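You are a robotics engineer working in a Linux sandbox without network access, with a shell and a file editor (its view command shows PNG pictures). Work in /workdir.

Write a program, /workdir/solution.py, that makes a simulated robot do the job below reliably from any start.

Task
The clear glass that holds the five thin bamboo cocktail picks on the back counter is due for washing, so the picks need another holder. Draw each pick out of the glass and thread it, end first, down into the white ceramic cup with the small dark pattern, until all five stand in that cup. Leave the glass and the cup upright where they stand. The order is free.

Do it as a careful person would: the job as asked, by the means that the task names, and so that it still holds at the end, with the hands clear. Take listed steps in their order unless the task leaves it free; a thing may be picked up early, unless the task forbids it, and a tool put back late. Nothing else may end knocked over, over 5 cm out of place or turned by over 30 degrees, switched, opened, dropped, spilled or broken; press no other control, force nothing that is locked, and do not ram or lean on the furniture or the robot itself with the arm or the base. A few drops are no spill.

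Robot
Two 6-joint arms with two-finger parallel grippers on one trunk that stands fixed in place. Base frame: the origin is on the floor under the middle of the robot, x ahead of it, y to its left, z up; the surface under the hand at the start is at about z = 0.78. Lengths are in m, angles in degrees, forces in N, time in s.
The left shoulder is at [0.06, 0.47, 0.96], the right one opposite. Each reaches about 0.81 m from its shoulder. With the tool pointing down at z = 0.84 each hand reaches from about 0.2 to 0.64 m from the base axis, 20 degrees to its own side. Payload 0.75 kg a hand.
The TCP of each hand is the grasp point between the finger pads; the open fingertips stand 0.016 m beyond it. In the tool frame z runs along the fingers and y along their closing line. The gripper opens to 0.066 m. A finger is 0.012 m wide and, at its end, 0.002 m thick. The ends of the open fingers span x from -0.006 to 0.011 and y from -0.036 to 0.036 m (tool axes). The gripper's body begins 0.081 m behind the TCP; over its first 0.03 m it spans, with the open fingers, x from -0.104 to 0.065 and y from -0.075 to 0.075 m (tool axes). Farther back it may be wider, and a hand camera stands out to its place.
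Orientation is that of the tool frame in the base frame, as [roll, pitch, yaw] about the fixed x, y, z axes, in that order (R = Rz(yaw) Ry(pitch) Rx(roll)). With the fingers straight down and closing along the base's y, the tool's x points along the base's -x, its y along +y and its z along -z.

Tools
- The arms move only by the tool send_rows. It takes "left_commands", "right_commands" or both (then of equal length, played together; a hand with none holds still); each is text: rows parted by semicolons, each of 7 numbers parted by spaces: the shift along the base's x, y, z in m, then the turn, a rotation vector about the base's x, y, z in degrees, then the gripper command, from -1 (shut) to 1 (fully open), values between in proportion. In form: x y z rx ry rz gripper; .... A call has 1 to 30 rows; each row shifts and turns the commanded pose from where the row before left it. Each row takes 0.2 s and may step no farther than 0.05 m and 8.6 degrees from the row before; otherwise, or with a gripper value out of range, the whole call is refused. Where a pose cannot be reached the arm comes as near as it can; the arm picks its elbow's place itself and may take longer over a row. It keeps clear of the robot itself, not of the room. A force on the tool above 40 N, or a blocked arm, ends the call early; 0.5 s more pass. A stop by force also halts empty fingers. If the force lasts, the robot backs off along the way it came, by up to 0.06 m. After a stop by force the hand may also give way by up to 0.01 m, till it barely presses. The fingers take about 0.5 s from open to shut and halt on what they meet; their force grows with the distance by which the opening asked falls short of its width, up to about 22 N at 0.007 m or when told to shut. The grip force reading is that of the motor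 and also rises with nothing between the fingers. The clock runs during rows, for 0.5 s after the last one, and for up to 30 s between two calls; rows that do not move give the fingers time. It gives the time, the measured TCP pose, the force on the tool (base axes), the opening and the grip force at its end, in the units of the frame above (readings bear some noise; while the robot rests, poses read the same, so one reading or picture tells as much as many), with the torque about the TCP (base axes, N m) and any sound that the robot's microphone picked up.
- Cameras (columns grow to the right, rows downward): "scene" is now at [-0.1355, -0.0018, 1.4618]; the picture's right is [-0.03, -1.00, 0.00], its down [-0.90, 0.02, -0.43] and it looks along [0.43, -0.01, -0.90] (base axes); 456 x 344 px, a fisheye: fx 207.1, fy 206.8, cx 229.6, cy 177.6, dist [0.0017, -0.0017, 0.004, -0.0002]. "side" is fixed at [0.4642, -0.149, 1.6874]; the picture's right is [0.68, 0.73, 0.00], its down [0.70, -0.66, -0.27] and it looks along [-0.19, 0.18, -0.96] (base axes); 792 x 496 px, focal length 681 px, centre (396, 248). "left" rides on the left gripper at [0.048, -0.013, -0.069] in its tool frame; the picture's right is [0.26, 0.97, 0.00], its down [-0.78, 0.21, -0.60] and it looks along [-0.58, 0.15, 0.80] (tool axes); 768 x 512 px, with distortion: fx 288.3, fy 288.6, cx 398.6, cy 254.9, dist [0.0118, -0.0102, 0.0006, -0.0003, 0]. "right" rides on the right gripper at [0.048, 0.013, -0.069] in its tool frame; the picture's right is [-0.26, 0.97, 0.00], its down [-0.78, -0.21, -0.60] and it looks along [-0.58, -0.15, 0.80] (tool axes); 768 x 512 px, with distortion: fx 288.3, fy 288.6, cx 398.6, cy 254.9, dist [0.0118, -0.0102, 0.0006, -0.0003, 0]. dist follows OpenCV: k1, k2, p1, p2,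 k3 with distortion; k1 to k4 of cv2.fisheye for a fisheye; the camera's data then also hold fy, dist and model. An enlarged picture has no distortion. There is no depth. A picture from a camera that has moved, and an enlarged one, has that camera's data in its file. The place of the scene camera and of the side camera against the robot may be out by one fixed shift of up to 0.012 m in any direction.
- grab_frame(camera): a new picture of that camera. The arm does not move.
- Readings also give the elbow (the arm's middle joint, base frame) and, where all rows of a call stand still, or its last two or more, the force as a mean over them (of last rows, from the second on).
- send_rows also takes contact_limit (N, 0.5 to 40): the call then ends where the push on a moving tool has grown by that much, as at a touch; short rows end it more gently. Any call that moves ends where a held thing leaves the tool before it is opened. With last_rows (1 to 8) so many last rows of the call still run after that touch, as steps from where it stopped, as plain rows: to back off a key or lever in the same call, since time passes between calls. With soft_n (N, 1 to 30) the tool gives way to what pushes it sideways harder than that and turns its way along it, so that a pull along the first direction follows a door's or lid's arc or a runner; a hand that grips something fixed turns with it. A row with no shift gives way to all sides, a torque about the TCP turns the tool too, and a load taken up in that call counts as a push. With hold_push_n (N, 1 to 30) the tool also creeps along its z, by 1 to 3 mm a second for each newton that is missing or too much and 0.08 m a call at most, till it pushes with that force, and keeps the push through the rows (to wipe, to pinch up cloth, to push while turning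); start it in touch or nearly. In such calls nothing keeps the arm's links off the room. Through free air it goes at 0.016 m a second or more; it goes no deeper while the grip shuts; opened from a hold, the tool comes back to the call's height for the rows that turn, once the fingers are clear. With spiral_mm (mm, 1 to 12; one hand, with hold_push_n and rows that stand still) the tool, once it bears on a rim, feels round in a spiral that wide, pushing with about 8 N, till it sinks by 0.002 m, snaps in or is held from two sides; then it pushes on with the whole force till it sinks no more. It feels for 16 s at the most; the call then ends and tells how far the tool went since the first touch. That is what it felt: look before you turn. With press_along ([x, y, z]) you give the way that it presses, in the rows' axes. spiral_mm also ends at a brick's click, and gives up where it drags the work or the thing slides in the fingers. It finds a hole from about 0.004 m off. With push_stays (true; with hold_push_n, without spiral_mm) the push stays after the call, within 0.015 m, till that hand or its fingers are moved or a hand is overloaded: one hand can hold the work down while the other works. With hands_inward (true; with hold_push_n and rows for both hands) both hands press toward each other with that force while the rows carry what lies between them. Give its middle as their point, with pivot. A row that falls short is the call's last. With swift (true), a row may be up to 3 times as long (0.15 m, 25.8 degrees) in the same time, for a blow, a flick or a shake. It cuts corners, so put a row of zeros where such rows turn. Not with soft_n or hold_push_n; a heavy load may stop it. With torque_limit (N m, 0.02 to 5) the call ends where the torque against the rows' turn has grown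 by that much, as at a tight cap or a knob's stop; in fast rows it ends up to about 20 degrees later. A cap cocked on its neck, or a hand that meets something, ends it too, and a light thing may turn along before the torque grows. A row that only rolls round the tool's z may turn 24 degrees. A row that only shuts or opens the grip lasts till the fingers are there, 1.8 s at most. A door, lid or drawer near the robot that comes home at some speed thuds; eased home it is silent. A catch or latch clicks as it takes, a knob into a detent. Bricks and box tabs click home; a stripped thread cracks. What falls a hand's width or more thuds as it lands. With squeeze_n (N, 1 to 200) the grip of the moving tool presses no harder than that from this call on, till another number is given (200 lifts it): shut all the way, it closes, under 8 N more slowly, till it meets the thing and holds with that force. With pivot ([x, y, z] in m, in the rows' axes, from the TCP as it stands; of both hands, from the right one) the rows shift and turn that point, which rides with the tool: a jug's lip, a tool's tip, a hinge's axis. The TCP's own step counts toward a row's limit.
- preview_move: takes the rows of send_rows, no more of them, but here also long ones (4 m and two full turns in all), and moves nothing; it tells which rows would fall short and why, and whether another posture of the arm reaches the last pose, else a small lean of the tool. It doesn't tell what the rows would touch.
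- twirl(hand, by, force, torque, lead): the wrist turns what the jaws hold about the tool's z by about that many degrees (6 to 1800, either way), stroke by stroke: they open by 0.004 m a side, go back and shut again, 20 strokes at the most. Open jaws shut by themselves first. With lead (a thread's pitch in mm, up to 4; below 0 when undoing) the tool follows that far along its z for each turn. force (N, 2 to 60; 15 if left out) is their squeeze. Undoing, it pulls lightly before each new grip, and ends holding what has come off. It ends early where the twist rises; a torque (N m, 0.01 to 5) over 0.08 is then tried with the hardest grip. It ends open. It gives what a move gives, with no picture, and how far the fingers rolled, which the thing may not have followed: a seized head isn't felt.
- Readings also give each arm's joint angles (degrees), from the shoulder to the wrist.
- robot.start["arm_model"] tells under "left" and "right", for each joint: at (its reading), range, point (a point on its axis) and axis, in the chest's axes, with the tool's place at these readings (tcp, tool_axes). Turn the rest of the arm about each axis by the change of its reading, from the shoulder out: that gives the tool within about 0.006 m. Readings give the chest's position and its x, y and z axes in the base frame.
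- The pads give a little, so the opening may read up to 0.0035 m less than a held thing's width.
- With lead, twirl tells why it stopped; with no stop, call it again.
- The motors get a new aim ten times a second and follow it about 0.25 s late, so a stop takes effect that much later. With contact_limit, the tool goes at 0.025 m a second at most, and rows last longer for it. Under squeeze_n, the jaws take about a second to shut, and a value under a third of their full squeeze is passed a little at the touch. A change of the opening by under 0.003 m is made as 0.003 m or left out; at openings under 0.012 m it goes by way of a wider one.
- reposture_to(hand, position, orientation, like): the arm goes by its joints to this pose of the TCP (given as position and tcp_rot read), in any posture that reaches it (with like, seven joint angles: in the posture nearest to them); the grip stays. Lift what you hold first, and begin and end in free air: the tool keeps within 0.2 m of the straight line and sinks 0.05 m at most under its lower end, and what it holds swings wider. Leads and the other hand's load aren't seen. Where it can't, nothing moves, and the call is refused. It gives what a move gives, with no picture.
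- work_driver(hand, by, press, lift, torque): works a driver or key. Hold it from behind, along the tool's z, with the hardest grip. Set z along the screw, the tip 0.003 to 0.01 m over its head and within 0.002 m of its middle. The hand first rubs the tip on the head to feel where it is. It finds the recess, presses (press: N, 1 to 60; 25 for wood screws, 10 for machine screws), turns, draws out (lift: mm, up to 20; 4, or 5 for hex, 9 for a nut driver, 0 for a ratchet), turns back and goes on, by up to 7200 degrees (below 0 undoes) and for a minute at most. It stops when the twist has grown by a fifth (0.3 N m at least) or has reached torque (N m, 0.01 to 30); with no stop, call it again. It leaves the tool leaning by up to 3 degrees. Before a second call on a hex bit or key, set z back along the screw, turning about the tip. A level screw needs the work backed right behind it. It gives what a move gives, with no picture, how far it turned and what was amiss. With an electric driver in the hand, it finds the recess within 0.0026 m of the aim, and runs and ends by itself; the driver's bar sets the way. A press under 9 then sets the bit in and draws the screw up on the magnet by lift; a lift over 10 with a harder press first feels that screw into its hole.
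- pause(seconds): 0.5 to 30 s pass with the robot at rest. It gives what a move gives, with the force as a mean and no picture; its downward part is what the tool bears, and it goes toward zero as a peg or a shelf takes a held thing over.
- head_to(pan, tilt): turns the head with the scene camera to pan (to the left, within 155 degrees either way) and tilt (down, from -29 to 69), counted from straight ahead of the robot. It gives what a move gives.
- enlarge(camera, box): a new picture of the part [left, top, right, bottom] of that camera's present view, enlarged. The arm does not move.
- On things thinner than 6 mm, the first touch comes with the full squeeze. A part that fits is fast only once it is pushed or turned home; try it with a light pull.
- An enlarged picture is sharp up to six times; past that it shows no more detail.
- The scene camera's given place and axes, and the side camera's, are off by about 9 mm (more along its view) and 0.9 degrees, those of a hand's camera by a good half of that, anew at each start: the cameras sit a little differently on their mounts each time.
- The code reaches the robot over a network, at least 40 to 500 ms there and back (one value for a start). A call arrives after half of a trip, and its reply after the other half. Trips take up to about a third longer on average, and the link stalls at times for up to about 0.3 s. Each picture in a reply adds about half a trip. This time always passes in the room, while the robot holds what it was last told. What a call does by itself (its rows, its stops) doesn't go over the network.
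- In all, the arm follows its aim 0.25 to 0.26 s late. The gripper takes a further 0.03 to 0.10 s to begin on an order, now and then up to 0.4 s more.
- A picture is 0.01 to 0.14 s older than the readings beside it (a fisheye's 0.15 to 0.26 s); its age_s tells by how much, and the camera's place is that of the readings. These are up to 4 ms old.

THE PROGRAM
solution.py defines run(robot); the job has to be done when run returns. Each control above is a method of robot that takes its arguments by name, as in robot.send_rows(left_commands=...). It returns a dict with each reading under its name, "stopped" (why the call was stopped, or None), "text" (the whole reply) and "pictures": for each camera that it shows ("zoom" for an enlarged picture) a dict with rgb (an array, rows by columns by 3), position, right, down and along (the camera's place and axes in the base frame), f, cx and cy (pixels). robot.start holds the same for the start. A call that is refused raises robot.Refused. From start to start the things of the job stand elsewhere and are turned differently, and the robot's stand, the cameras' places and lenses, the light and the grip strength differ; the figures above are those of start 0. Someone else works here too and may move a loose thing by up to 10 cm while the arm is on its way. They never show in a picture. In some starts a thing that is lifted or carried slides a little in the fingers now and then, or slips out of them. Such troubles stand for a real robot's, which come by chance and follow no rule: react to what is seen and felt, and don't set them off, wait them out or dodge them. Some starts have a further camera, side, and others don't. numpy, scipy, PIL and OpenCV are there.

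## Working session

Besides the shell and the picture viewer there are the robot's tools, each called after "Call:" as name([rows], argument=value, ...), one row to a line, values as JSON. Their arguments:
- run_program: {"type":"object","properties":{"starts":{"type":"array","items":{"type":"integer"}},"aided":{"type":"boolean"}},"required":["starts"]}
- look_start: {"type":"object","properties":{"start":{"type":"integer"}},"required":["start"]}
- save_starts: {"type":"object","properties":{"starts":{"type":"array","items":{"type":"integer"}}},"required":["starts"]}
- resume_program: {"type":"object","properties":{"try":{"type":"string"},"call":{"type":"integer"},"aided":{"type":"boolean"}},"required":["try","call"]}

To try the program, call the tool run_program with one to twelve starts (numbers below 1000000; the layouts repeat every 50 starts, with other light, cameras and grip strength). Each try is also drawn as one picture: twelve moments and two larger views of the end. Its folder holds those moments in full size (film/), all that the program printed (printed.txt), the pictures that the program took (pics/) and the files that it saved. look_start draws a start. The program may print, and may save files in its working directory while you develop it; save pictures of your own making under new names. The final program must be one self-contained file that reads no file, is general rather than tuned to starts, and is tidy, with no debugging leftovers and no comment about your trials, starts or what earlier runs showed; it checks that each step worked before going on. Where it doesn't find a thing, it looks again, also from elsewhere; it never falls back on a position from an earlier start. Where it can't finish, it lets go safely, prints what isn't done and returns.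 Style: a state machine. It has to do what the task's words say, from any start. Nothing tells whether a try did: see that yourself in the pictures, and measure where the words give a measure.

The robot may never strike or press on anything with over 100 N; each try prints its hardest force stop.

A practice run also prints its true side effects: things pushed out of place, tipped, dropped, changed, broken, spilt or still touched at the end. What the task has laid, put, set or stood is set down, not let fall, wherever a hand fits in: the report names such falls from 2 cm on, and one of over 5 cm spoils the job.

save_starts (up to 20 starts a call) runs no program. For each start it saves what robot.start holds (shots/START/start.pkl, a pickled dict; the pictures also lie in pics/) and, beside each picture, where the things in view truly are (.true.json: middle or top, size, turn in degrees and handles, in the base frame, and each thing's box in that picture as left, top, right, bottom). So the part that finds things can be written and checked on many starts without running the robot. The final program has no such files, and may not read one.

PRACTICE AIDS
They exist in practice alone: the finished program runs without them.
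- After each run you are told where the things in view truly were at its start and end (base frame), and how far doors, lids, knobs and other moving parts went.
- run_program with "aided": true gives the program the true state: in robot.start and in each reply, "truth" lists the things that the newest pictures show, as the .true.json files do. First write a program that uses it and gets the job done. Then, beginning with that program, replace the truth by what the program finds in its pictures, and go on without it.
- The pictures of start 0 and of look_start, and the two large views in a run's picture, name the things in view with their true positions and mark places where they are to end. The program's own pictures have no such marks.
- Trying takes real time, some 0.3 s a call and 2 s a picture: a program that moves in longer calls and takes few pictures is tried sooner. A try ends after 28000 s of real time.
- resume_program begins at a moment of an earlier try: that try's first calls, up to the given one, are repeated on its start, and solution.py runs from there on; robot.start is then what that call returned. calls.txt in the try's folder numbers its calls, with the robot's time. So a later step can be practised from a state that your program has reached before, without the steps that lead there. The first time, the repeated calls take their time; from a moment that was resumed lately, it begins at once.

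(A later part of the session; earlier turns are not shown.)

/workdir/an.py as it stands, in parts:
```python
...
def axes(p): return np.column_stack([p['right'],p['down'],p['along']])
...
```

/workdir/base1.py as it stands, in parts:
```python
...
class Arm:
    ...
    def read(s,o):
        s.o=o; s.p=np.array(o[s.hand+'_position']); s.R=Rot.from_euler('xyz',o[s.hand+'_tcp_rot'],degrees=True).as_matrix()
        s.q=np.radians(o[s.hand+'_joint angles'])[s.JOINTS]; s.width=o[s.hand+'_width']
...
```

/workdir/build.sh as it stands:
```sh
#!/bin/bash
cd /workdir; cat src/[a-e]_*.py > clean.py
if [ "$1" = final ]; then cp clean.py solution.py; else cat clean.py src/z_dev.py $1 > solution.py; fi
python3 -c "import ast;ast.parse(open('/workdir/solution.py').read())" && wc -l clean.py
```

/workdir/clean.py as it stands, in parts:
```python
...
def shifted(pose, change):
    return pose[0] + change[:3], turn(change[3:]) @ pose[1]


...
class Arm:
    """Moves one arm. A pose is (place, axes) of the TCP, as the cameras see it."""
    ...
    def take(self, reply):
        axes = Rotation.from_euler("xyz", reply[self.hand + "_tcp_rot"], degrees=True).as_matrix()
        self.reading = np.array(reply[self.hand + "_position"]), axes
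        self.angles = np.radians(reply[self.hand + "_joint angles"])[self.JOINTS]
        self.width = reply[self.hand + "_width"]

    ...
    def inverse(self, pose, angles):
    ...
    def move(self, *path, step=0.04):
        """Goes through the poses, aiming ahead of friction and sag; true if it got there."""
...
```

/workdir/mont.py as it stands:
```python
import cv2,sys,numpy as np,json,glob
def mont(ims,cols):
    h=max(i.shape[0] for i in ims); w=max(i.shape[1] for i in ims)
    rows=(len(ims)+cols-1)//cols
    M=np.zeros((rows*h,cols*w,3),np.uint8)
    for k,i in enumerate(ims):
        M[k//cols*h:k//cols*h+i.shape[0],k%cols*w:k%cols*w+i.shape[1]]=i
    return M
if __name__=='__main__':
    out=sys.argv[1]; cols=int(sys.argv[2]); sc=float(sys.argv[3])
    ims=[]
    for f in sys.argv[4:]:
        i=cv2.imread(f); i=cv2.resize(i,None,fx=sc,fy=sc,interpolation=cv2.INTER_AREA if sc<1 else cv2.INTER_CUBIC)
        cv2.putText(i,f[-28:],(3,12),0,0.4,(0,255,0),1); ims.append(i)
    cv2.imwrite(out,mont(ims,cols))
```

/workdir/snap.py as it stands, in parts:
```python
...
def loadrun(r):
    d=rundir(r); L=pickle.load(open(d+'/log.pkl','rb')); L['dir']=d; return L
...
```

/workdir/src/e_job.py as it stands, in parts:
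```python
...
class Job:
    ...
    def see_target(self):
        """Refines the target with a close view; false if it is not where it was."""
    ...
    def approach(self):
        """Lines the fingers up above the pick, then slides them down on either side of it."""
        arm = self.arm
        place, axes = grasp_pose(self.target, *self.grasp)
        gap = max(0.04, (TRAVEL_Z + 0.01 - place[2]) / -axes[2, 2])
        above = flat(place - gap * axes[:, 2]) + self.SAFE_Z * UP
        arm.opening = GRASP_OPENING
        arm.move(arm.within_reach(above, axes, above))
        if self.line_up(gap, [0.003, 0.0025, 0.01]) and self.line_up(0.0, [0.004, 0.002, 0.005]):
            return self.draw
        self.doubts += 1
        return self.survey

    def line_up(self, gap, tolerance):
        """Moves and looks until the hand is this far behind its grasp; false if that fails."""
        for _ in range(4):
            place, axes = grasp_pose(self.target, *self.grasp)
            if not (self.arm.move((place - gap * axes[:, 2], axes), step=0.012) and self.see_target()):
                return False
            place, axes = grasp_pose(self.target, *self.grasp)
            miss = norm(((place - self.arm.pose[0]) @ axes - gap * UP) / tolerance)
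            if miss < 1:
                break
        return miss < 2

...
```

```bash
cd /workdir && cat dig.py prob.py snap.py | head -150
```

```text
# compact digest of runs: python3 dig.py 009 [v]
import sys,re,glob,pickle,numpy as np
def truth(T,name): return [t for t in T if t['name']==name]
for d in sorted(glob.glob('runs/%s*'%sys.argv[1]),key=lambda d:(d[:8],int(d.split('start')[-1].split('_')[0]))):
    try: txt=open(d+'/log.txt').read(); L=pickle.load(open(d+'/log.pkl','rb'))
    except Exception as e: print(d,'no log'); continue
    f=lambda s:np.array(s.split(),float)
    fits=[(m[0]=='True',max(map(float,m[1].split(','))),m[2]) for m in re.findall(r'locate \w+ (\w+) \[(.*?)\].*innov ?(.*)',txt)]
    inn=[float(x[2].split('/')[0]) for x in fits[4:] if x[0]]
    held=[np.linalg.norm(f(x)) for x in re.findall(r'held \[(.*?)\]',txt)]
    rel=[f(x) for x in re.findall(r'release .*foot \[(.*?)\]',txt)]
    S=[s['extra'] for s in L['snap'] if s['tag']=='survey' and s['extra']]
    line='%s unloc %d/%d innov<%.1f looks %d bad %d held %s relz %s r<%.0f'%(d[5:],sum(not x[0] for x in fits),len(fits),max(inn or [0]),txt.count('   target'),txt.count('target False'),','.join('%.0f'%h for h in held),','.join('%.0f'%(r[2]-788) for r in rel),max([np.hypot(*r[:2]) for r in rel] or [0]))
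    if S:
        T0=L['start']['truth']; T1=S[-1]; allT=[T0]+[r[2]['truth'] for r in L['rec'] if r[2].get('truth')]
        mv=[]
        for n in('water glass','patterned cup'):
            c=[np.array(truth(T,n)[0]['centre']) for T in allT if truth(T,n)]; mv.append(np.linalg.norm(c[-1]-c[0])*1000)
        g=np.array([truth(T,'water glass')[0]['centre'] for T in allT if truth(T,'water glass')][-1]); gt=[t.get('tilt',0) for T in S for t in truth(T,'bamboo pick') if np.hypot(*(np.array(t['centre'])-g)[:2])<0.04]
        line+=' | moved g%.0f c%.0f gtilt<%.0f tilts %s'%(*mv,max(gt or [0]),sorted(int(t.get('tilt',0)) for t in truth(T1,'bamboo pick')))
    line+=' n=%s'%''.join(str(len(s['picks'])) for s in L['snap'] if s['tag']=='survey')
    ev=re.findall(r'STOPPED.*',txt)+['%d moveFalse'%txt.count('move False')]*(txt.count('move False')>0)+['CRASH']*('Traceback' in txt)
    print(line,*[e[:70] for e in ev[:4]])
import sys,re,glob,numpy as np
for d in sorted(glob.glob('runs/%s*'%sys.argv[1])):
    txt=open(d+'/log.txt').read().split('\n'); prev=[]; out=[]
    for i,l in enumerate(txt):
        if 'probe held' in l:
            H=eval(l[l.index('['):]); O=eval(next(x for x in txt[i+1:] if 'probe open' in x).split(' ',6)[-1][0:] if False else (lambda x:x[x.index('['):])(next(x for x in txt[i+1:] if 'probe open' in x)))
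            rel=next(x for x in txt[i+1:] if 'release' in x); az=float(re.search(r'az (\S+)',rel)[1]); u=np.array([np.cos(np.radians(az)),np.sin(np.radians(az))])
            T=next((x for x in txt[i+1:] if x.startswith('   truth')),None); T=eval(T[9:]); c=[t[1] for t in T if t[0]=='patte'][0]
            A=[([t[1][0]-c[0],t[1][1]-c[1],t[1][2]],t[2]) for t in T if t[0]=='bambo' and np.hypot(t[1][0]-c[0],t[1][1]-c[1])<45]
            pick=lambda S:min(S,key=lambda p:np.linalg.norm(np.array(p[0][:2])-22*u)) if S else None
            f=lambda p:'-' if p is None else 'r%2.0f z%d %2s'%(np.array(p[0][:2])@u,p[0][2]-858,p[1])
            out.append('%s > %s > %s'%(f(pick(H)),f(pick(O)),f(pick(A))))
    print(d[5:],' | '.join(out))
import sys,pickle,glob,json
exec(open('/workdir/clean.py').read())
from mont import mont
np.set_printoptions(precision=1,suppress=True,linewidth=200)
def rundir(r): return sorted(glob.glob('/workdir/runs/*%s'%r))[-1]
def loadrun(r):
    d=rundir(r); L=pickle.load(open(d+'/log.pkl','rb')); L['dir']=d; return L
def picture(L,call):
    name,kw,rec=L['rec'][call-1]; k=list(rec['pictures'])[0]; p=dict(rec['pictures'][k])
    if 'files' not in L:
        fs=sorted((f for f in glob.glob(L['dir']+'/pics/*.png') if '/000_' not in f),key=lambda f:int(f.split('/')[-1].split('_')[0])); L['files']=dict(zip([i+1 for i,r in enumerate(L['rec']) if r[2]['pictures']],fs))
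    f=[L['files'][call]]
    p['rgb']=cv2.imread(f[0])[:,:,::-1].copy(); return p
def views(L,k):
    out=[]
    for call,place,axes,hid in L['snap'][k]['views']:
        p=picture(L,call); v=View(p); v.place,v.axes=place,axes; v.hidden=np.unpackbits(hid)[:v.wood.size].reshape(v.wood.shape)>0; v.pic=p; v.call=call; out.append(v)
    return out
def picks_of(L,k): return [Pick(*p) for p in L['snap'][k]['picks']]
COL=[(0,255,0),(255,100,0),(255,0,255),(255,255,0),(0,0,255),(255,255,255),(0,255,255)]*3
def draw(v,picks,cup=None,size=(380,380),zoom=None,text='',focus=None):
    pic=v.pic; K=np.vstack([np.column_stack([np.diag(v.focal),v.centre]),UP])
    im=(cv2.undistort(pic['rgb'],K,np.array(pic['dist'],float)) if 'dist' in pic else pic['rgb'])[:,:,::-1].copy()
    im[v.hidden]=im[v.hidden]*0.7+np.array([40,0,0])
    pts=np.vstack([p.points(3) for p in picks]+([circle(cup,0.041,8)] if cup is not None else [])) if focus is None else focus
    q=np.clip(v.project(pts),0,[im.shape[1],im.shape[0]]); lo,hi=q.min(0)-15,q.max(0)+15; z=zoom or min(size[0]/(hi[0]-lo[0]),size[1]/(hi[1]-lo[1]),4); c=(lo+hi)/2
    M=np.array([[z,0,size[0]/2-z*c[0]],[0,z,size[1]/2-z*c[1]]]); im=cv2.warpAffine(im,M,size,flags=cv2.INTER_CUBIC)
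    T=lambda X:(np.clip(v.project(X)*z+M[:,2],-4000,4000)*16).astype(np.int32)
    for p,col in zip(picks,COL): cv2.polylines(im,[cv2.convexHull(T(p.corners()))],True,col,1,cv2.LINE_AA,4)
    if cup is not None: cv2.polylines(im,[T(circle(cup,0.0385))],True,(0,0,255),1,cv2.LINE_AA,4)
    cv2.putText(im,text,(3,14),0,0.45,(0,255,0),1); return im
if __name__=='__main__':
    L=loadrun(sys.argv[1]); ims=[]
    for k in map(int,sys.argv[3:]):
        for v in views(L,k): ims.append(draw(v,picks_of(L,k),L['snap'][k]['cup'],(310,310),text='%d %s #%d'%(k,L['snap'][k]['tag'],v.call)))
    cv2.imwrite('/workdir/v/a.png',mont(ims,int(sys.argv[2])))
```

```bash
cd /workdir && cat > t16.py <<'EOF'
# per-start friction estimate from the logged rows and readings
from snap import *
class R: pass
def series(L,hand):
    r=R(); r.start=dict(L['start']); arm=Arm(r,hand); aim=arm.reading; ang=arm.inverse(aim,arm.angles)[0]; turned=ang.copy(); way=np.zeros(6); out=[]
    for name,kw,rec in L['rec']:
        key=hand+'_commands'
        if name=='send_rows' and key in kw:
            for row in kw[key].split(';'):
                v=np.array(row.split(),float); aim=shifted(aim,np.r_[v[:3],np.radians(v[3:6])]); ang=arm.inverse(aim,ang)[0]
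            arm.take(rec); a2,J=arm.inverse(arm.reading,arm.angles)
            out.append((a2.copy(),a2-arm.inverse(aim,a2)[0]))
    return np.degrees([o[0] for o in out]),np.degrees([o[1] for o in out])
if __name__=='__main__':
  for d in sorted(glob.glob('runs/01[0-9]_*')+glob.glob('runs/009_*')):
    L=loadrun(d[5:])
    for hand in('left','right'):
        q,lag=series(L,hand)
        if len(q)<30: continue
        dq=np.diff(q,axis=0); est=[]
        for j in range(6):
            # consecutive small moves with reversal
            small=np.abs(dq).max(1)<4
            k=[i for i in range(1,len(dq)) if small[i] and dq[i,j]*dq[i-1,j]<0 and abs(dq[i,j])>0.1 and abs(dq[i-1,j])>0.1]
            est.append(np.median([-(lag[i+1,j]-lag[i,j])*np.sign(dq[i,j])/2 for i in k]) if k else np.nan)
        print(d[5:],hand,len(q),np.array2string(np.array(est),precision=2))
EOF
python3 t16.py
```

```text
009_start1 left 30 [ nan 0.07 0.74 0.02  nan 0.13]
009_start1 right 64 [ 0.07 -0.06  0.16 -0.07 -0.01 -0.07]
009_start2 left 80 [ 0.08 -0.01  0.11 -0.08  0.01 -0.  ]
009_start21 left 34 [ nan  nan 0.4   nan 0.06  nan]
009_start21 right 72 [ 0.15   nan  0.42  0.02  0.17 -0.05]
009_start3 left 30 [0.08  nan 0.62 0.12  nan 0.05]
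009_start3 right 67 [ 0.19   nan  0.31 -0.06  0.06 -0.05]
010_start0 left 30 [0.08  nan 0.31 0.23 0.11 0.14]
010_start0 right 61 [ 0.13 -0.02  0.35 -0.03 -0.03 -0.01]
010_start10 left 31 [ 0.04  0.11   nan -0.08  0.04 -0.13]
010_start10 right 64 [0.15  nan 0.39 0.05 0.03 0.04]
010_start4 left 75 [ 0.08   nan  0.37 -0.1   0.2   0.02]
010_start5 left 30 [0.03  nan 0.43  nan  nan  nan]
010_start5 right 64 [ 0.   -0.22  0.42 -0.09 -0.05 -0.03]
010_start6 left 94 [ 0.09  1.04  0.09  0.04 -0.18  0.01]
010_start7 left 31 [ 0.16   nan  0.42  0.12 -0.13  0.23]
010_start7 right 69 [ 0.08  1.04  0.19 -0.03  0.03  0.04]
010_start8 left 30 [ nan  nan 0.17  nan  nan 0.12]
010_start8 right 59 [ 0.   -0.01  0.23   nan   nan   nan]
010_start9 left 78 [ 0.11  0.66  0.46 -0.05 -0.05  0.08]
```

```bash
cd /workdir && cat > t17.py <<'EOF'
from t16 import *
np.set_printoptions(precision=2,suppress=True,linewidth=200)
L=loadrun(sys.argv[1]); q,lag=series(L,sys.argv[2])
for i in range(int(sys.argv[3]),int(sys.argv[4])): print(i,'dq',q[i]-q[i-1],'lag',lag[i],'daim',(q[i]-lag[i])-(q[i-1]-lag[i-1]))
EOF
python3 t17.py 010_start6 left 4 50
```

```text
4 dq [ 26.97  46.11 -39.23   0.49 -16.5   -2.45] lag [-0.62 -0.67  0.89  1.3   0.1  -0.89] daim [ 27.14  47.86 -41.45   0.37 -15.83  -2.36]
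5 dq [  0.16   2.37  10.21  -0.14 -11.99   0.15] lag [-0.43 -0.34 -0.33  1.37  0.97 -1.26] daim [ -0.04   2.05  11.44  -0.21 -12.86   0.52]
6 dq [-0.44 -0.05 -1.02  0.33 -0.32 -0.03] lag [-0.26  1.7  -0.03  1.42  0.88 -1.2 ] daim [-0.61 -2.09 -1.33  0.28 -0.24 -0.09]
7 dq [-0.4  -0.03  1.34  0.89 -0.12 -1.11] lag [-0.34  1.96 -0.5   1.63  0.85 -1.35] daim [-0.32 -0.29  1.81  0.68 -0.09 -0.95]
8 dq [ 0.03 -0.19 -0.9  -0.19 -0.11  0.34] lag [-0.38  1.92  0.1   1.73  0.68 -1.62] daim [ 0.06 -0.14 -1.5  -0.29  0.05  0.61]
9 dq [ 0.17  4.24 -0.12 -0.09 -4.22  0.39] lag [-0.58 -0.81  0.84  1.67  0.33 -1.36] daim [ 0.37  6.97 -0.85 -0.04 -3.86  0.12]
10 dq [ 0.02  0.29 -0.33 -0.04  0.34 -0.15] lag [-0.55 -0.52  0.5   1.63  0.67 -1.5 ] daim [-0. -0. -0. -0. -0.  0.]
11 dq [  0.35   0.7  -31.22  -0.7   30.57   1.06] lag [-0.39 -0.05  0.02  1.15  0.34 -0.78] daim [  0.18   0.23 -30.74  -0.22  30.89   0.34]
12 dq [-9.55  1.86 -5.22 -0.02 10.22 -1.19] lag [-0.19  0.41 -0.96  1.06  1.07 -0.16] daim [-9.74  1.39 -4.24  0.08  9.49 -1.81]
13 dq [ -0.17   3.64  19.44   0.38 -17.6   -0.74] lag [-0.41 -0.65  0.02  1.18  0.74 -0.56] daim [  0.05   4.7   18.46   0.25 -17.27  -0.35]
14 dq [ 0.38  0.7   1.56 -0.12 -2.46  0.1 ] lag [-0.45 -0.46 -0.23  1.09  0.92 -0.86] daim [ 0.42  0.51  1.81 -0.03 -2.64  0.4 ]
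15 dq [ 0.02  0.05  0.37  0.01 -0.33 -0.08] lag [-0.43 -0.41  0.14  1.1   0.59 -0.93] daim [ 0.  0. -0.  0.  0. -0.]
16 dq [  0.09  -2.15 -16.85   0.02  18.5   -0.  ] lag [-0.39 -0.03 -0.23  1.14  0.7  -0.79] daim [  0.06  -2.53 -16.48  -0.03  18.39  -0.14]
17 dq [  7.97 -12.47  22.9    0.24 -18.1   -1.46] lag [-0.76  2.06 -0.78  1.48  1.15 -1.04] daim [  8.34 -14.56  23.46  -0.09 -18.55  -1.21]
18 dq [-8.96 -0.73 -3.42 -0.66 12.98  1.  ] lag [-0.38 -0.43  0.44  1.2   0.57 -0.86] daim [-9.34  1.77 -4.64 -0.38 13.56  0.82]
19 dq [-17.94 -44.29  40.59  -0.57   1.23   2.82] lag [-0.46  0.93 -1.55  1.09  1.28 -0.79] daim [-17.86 -45.66  42.59  -0.47   0.51   2.75]
20 dq [ 15.55  60.58 -59.8   26.46   0.4  -64.81] lag [-0.41  0.6  -1.2   0.46  2.32  0.77] daim [ 15.51  60.92 -60.15  27.09  -0.63 -66.36]
21 dq [ -0.22   0.5   12.71   1.02 -10.46  -5.78] lag [-0.29  0.36 -1.3   0.44  2.42  0.58] daim [ -0.35   0.74  12.82   1.04 -10.56  -5.59]
22 dq [ 0.15 -0.13  0.23 -0.16 -0.85 -0.49] lag [-0.72  2.75 -1.44  0.78  2.47  0.26] daim [ 0.58 -2.52  0.36 -0.49 -0.89 -0.17]
23 dq [ 0.28 -0.06  0.07 -0.34 -0.03  0.18] lag [-0.58  3.02 -1.29  0.6   2.56 -0.05] daim [ 0.15 -0.34 -0.08 -0.16 -0.12  0.49]
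24 dq [ 0.04 -0.1  -1.58  0.    0.01 -0.01] lag [-0.52  3.15 -1.57  0.56  2.69 -0.1 ] daim [-0.02 -0.23 -1.31  0.04 -0.12  0.05]
25 dq [-2.34 -2.23 -9.19 -0.46 11.28  2.89] lag [-0.27  1.49 -1.68  0.61  2.51 -0.04] daim [-2.58 -0.57 -9.07 -0.51 11.45  2.82]
26 dq [ 18.21  -0.06  -6.75 -31.22   5.52  92.61] lag [-0.31 -0.62  0.89  0.86 -0.24 -0.3 ] daim [ 18.25   2.06  -9.32 -31.47   8.27  92.87]
27 dq [-12.87  -0.55   0.2    4.67  10.27  -1.82] lag [ 0.04 -0.44  0.47  0.72  0.11  0.28] daim [-13.22  -0.73   0.62   4.81   9.92  -2.39]
28 dq [-19.38 -57.83  64.57   0.49 -16.46 -23.47] lag [-0.39  1.15 -1.24  0.96  0.92 -0.3 ] daim [-18.95 -59.43  66.28   0.25 -17.27 -22.89]
29 dq [ 17.63  59.37 -59.1   22.09  -0.78 -60.84] lag [-0.51  0.23 -0.18  0.68  1.63  0.36] daim [ 17.76  60.3  -60.15  22.37  -1.49 -61.49]
30 dq [ 0.25  2.49  8.55  0.11 -7.26 -3.21] lag [-0.43  0.09 -0.78  0.7   1.71 -0.07] daim [ 0.16  2.63  9.15  0.09 -7.33 -2.79]
31 dq [ 0.11  0.03 -1.24 -0.17  0.11  0.55] lag [-0.32  2.24 -0.74  0.64  2.1   0.04] daim [ 0.01 -2.12 -1.28 -0.1  -0.28  0.44]
32 dq [ 1.33  2.58  3.17  0.11 -5.24 -0.75] lag [-0.51  0.05 -1.05  0.4   2.09  0.07] daim [ 1.52  4.76  3.48  0.34 -5.23 -0.78]
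33 dq [ 0.09  0.95 -2.31  0.29  1.01  0.24] lag [-0.42  0.8  -1.69  0.51  3.01 -0.11] daim [ 0.    0.21 -1.68  0.17  0.09  0.42]
34 dq [ 0.02 -0.65  2.96  0.17 -1.71  0.04] lag [-0.43  2.55 -0.92  0.73  2.   -0.05] daim [ 0.03 -2.4   2.19 -0.05 -0.71 -0.02]
35 dq [-0.01 -0.02 -2.3  -0.12  1.15 -0.04] lag [-0.4   2.43 -1.09  0.81  2.33 -0.06] daim [-0.04  0.09 -2.13 -0.2   0.82 -0.03]
36 dq [ 0.02 -0.11 -0.02 -0.19  0.01  0.03] lag [-0.38  2.33 -1.11  0.62  2.34 -0.03] daim [-0.  0. -0. -0.  0.  0.]
37 dq [  0.13  -5.86 -17.54  -0.41  15.52   6.72] lag [-0.26  4.66 -4.19  0.66  3.67  0.6 ] daim [  0.01  -8.2  -14.46  -0.44  14.19   6.09]
38 dq [  0.49 -24.84  37.15 -22.19 -18.79  55.3 ] lag [-0.65  1.81 -0.46  1.3   0.5  -1.19] daim [  0.88 -21.99  33.42 -22.83 -15.62  57.09]
39 dq [ -0.07   3.7   21.13   0.1  -25.7    0.67] lag [-0.53 -0.76 -0.01  2.11  0.81 -2.11] daim [ -0.19   6.27  20.68  -0.7  -26.01   1.6 ]
40 dq [ 0.1   1.88  0.   -0.19 -1.79  0.11] lag [-0.83 -0.99  1.1   2.58  0.4  -2.98] daim [ 0.4   2.11 -1.1  -0.67 -1.38  0.98]
41 dq [ 0.26  0.18 -0.26 -0.52  0.03  1.26] lag [-0.57 -0.82  0.84  2.07  0.43 -1.72] daim [ 0.  0. -0.  0.  0. -0.]
42 dq [ 0.46 -8.47 -7.02 -0.71 15.24  0.72] lag [-0.45  1.47  0.15  1.29  0.64 -1.15] daim [  0.35 -10.75  -6.34   0.06  15.03   0.15]
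43 dq [  7.47  13.57 -21.07   1.49  14.14  -2.26] lag [-0.37 -0.15  0.06  1.03  0.7  -0.41] daim [  7.39  15.18 -20.98   1.74  14.08  -3.  ]
44 dq [-10.29  -0.1   -3.69   0.23  13.48  -0.61] lag [-0.46 -0.2  -0.24  1.06  0.77 -0.58] daim [-10.2   -0.05  -3.4    0.21  13.41  -0.44]
45 dq [-18.16 -44.35  40.91  -0.24   0.74   2.29] lag [-0.85  1.08 -1.42  1.25  0.74 -0.95] daim [-17.78 -45.63  42.09  -0.43   0.77   2.67]
46 dq [ 32.24  55.99 -52.47  -1.89 -18.18  -4.69] lag [-0.56 -0.2   0.44  1.31  0.31 -0.47] daim [ 31.96  57.27 -54.32  -1.95 -17.75  -5.17]
47 dq [ -0.35   0.15  13.03  -0.25 -13.02   0.15] lag [-0.43 -0.43 -0.23  1.57  0.86 -1.1 ] daim [ -0.49   0.39  13.7   -0.51 -13.58   0.79]
48 dq [-0.04  0.27 -1.19 -0.22 -0.04 -0.19] lag [-0.48 -0.25  0.12  1.84  0.88 -1.51] daim [ 0.01  0.09 -1.54 -0.49 -0.06  0.23]
49 dq [-0.01  5.6  -2.2  -0.34 -3.11  0.31] lag [-0.32 -0.67  1.2   1.69  0.3  -1.39] daim [-0.17  6.02 -3.29 -0.19 -2.53  0.19]
```

```bash
cd /workdir && python3 - <<'EOF'
import re
p='src/e_job.py'; s=open(p).read()
s=s.replace("self.line_up(gap, [0.003, 0.0025, 0.01]) and self.line_up(0.0, [0.004, 0.002, 0.005])","self.line_up(gap, [0.007, 0.005, 0.015]) and self.line_up(0.0, [0.0045, 0.003, 0.006])")
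s=s.replace("""            if not (self.arm.move((place - gap * axes[:, 2], axes), step=0.012) and self.see_target()):
""","""            path = [(place - back * axes[:, 2], axes) for back in (gap + 0.02, gap)]
            if not (self.arm.move(*path, step=0.012) and self.see_target()):
""")
open(p,'w').write(s)
EOF
./build.sh
```

```text
1014 clean.py
```

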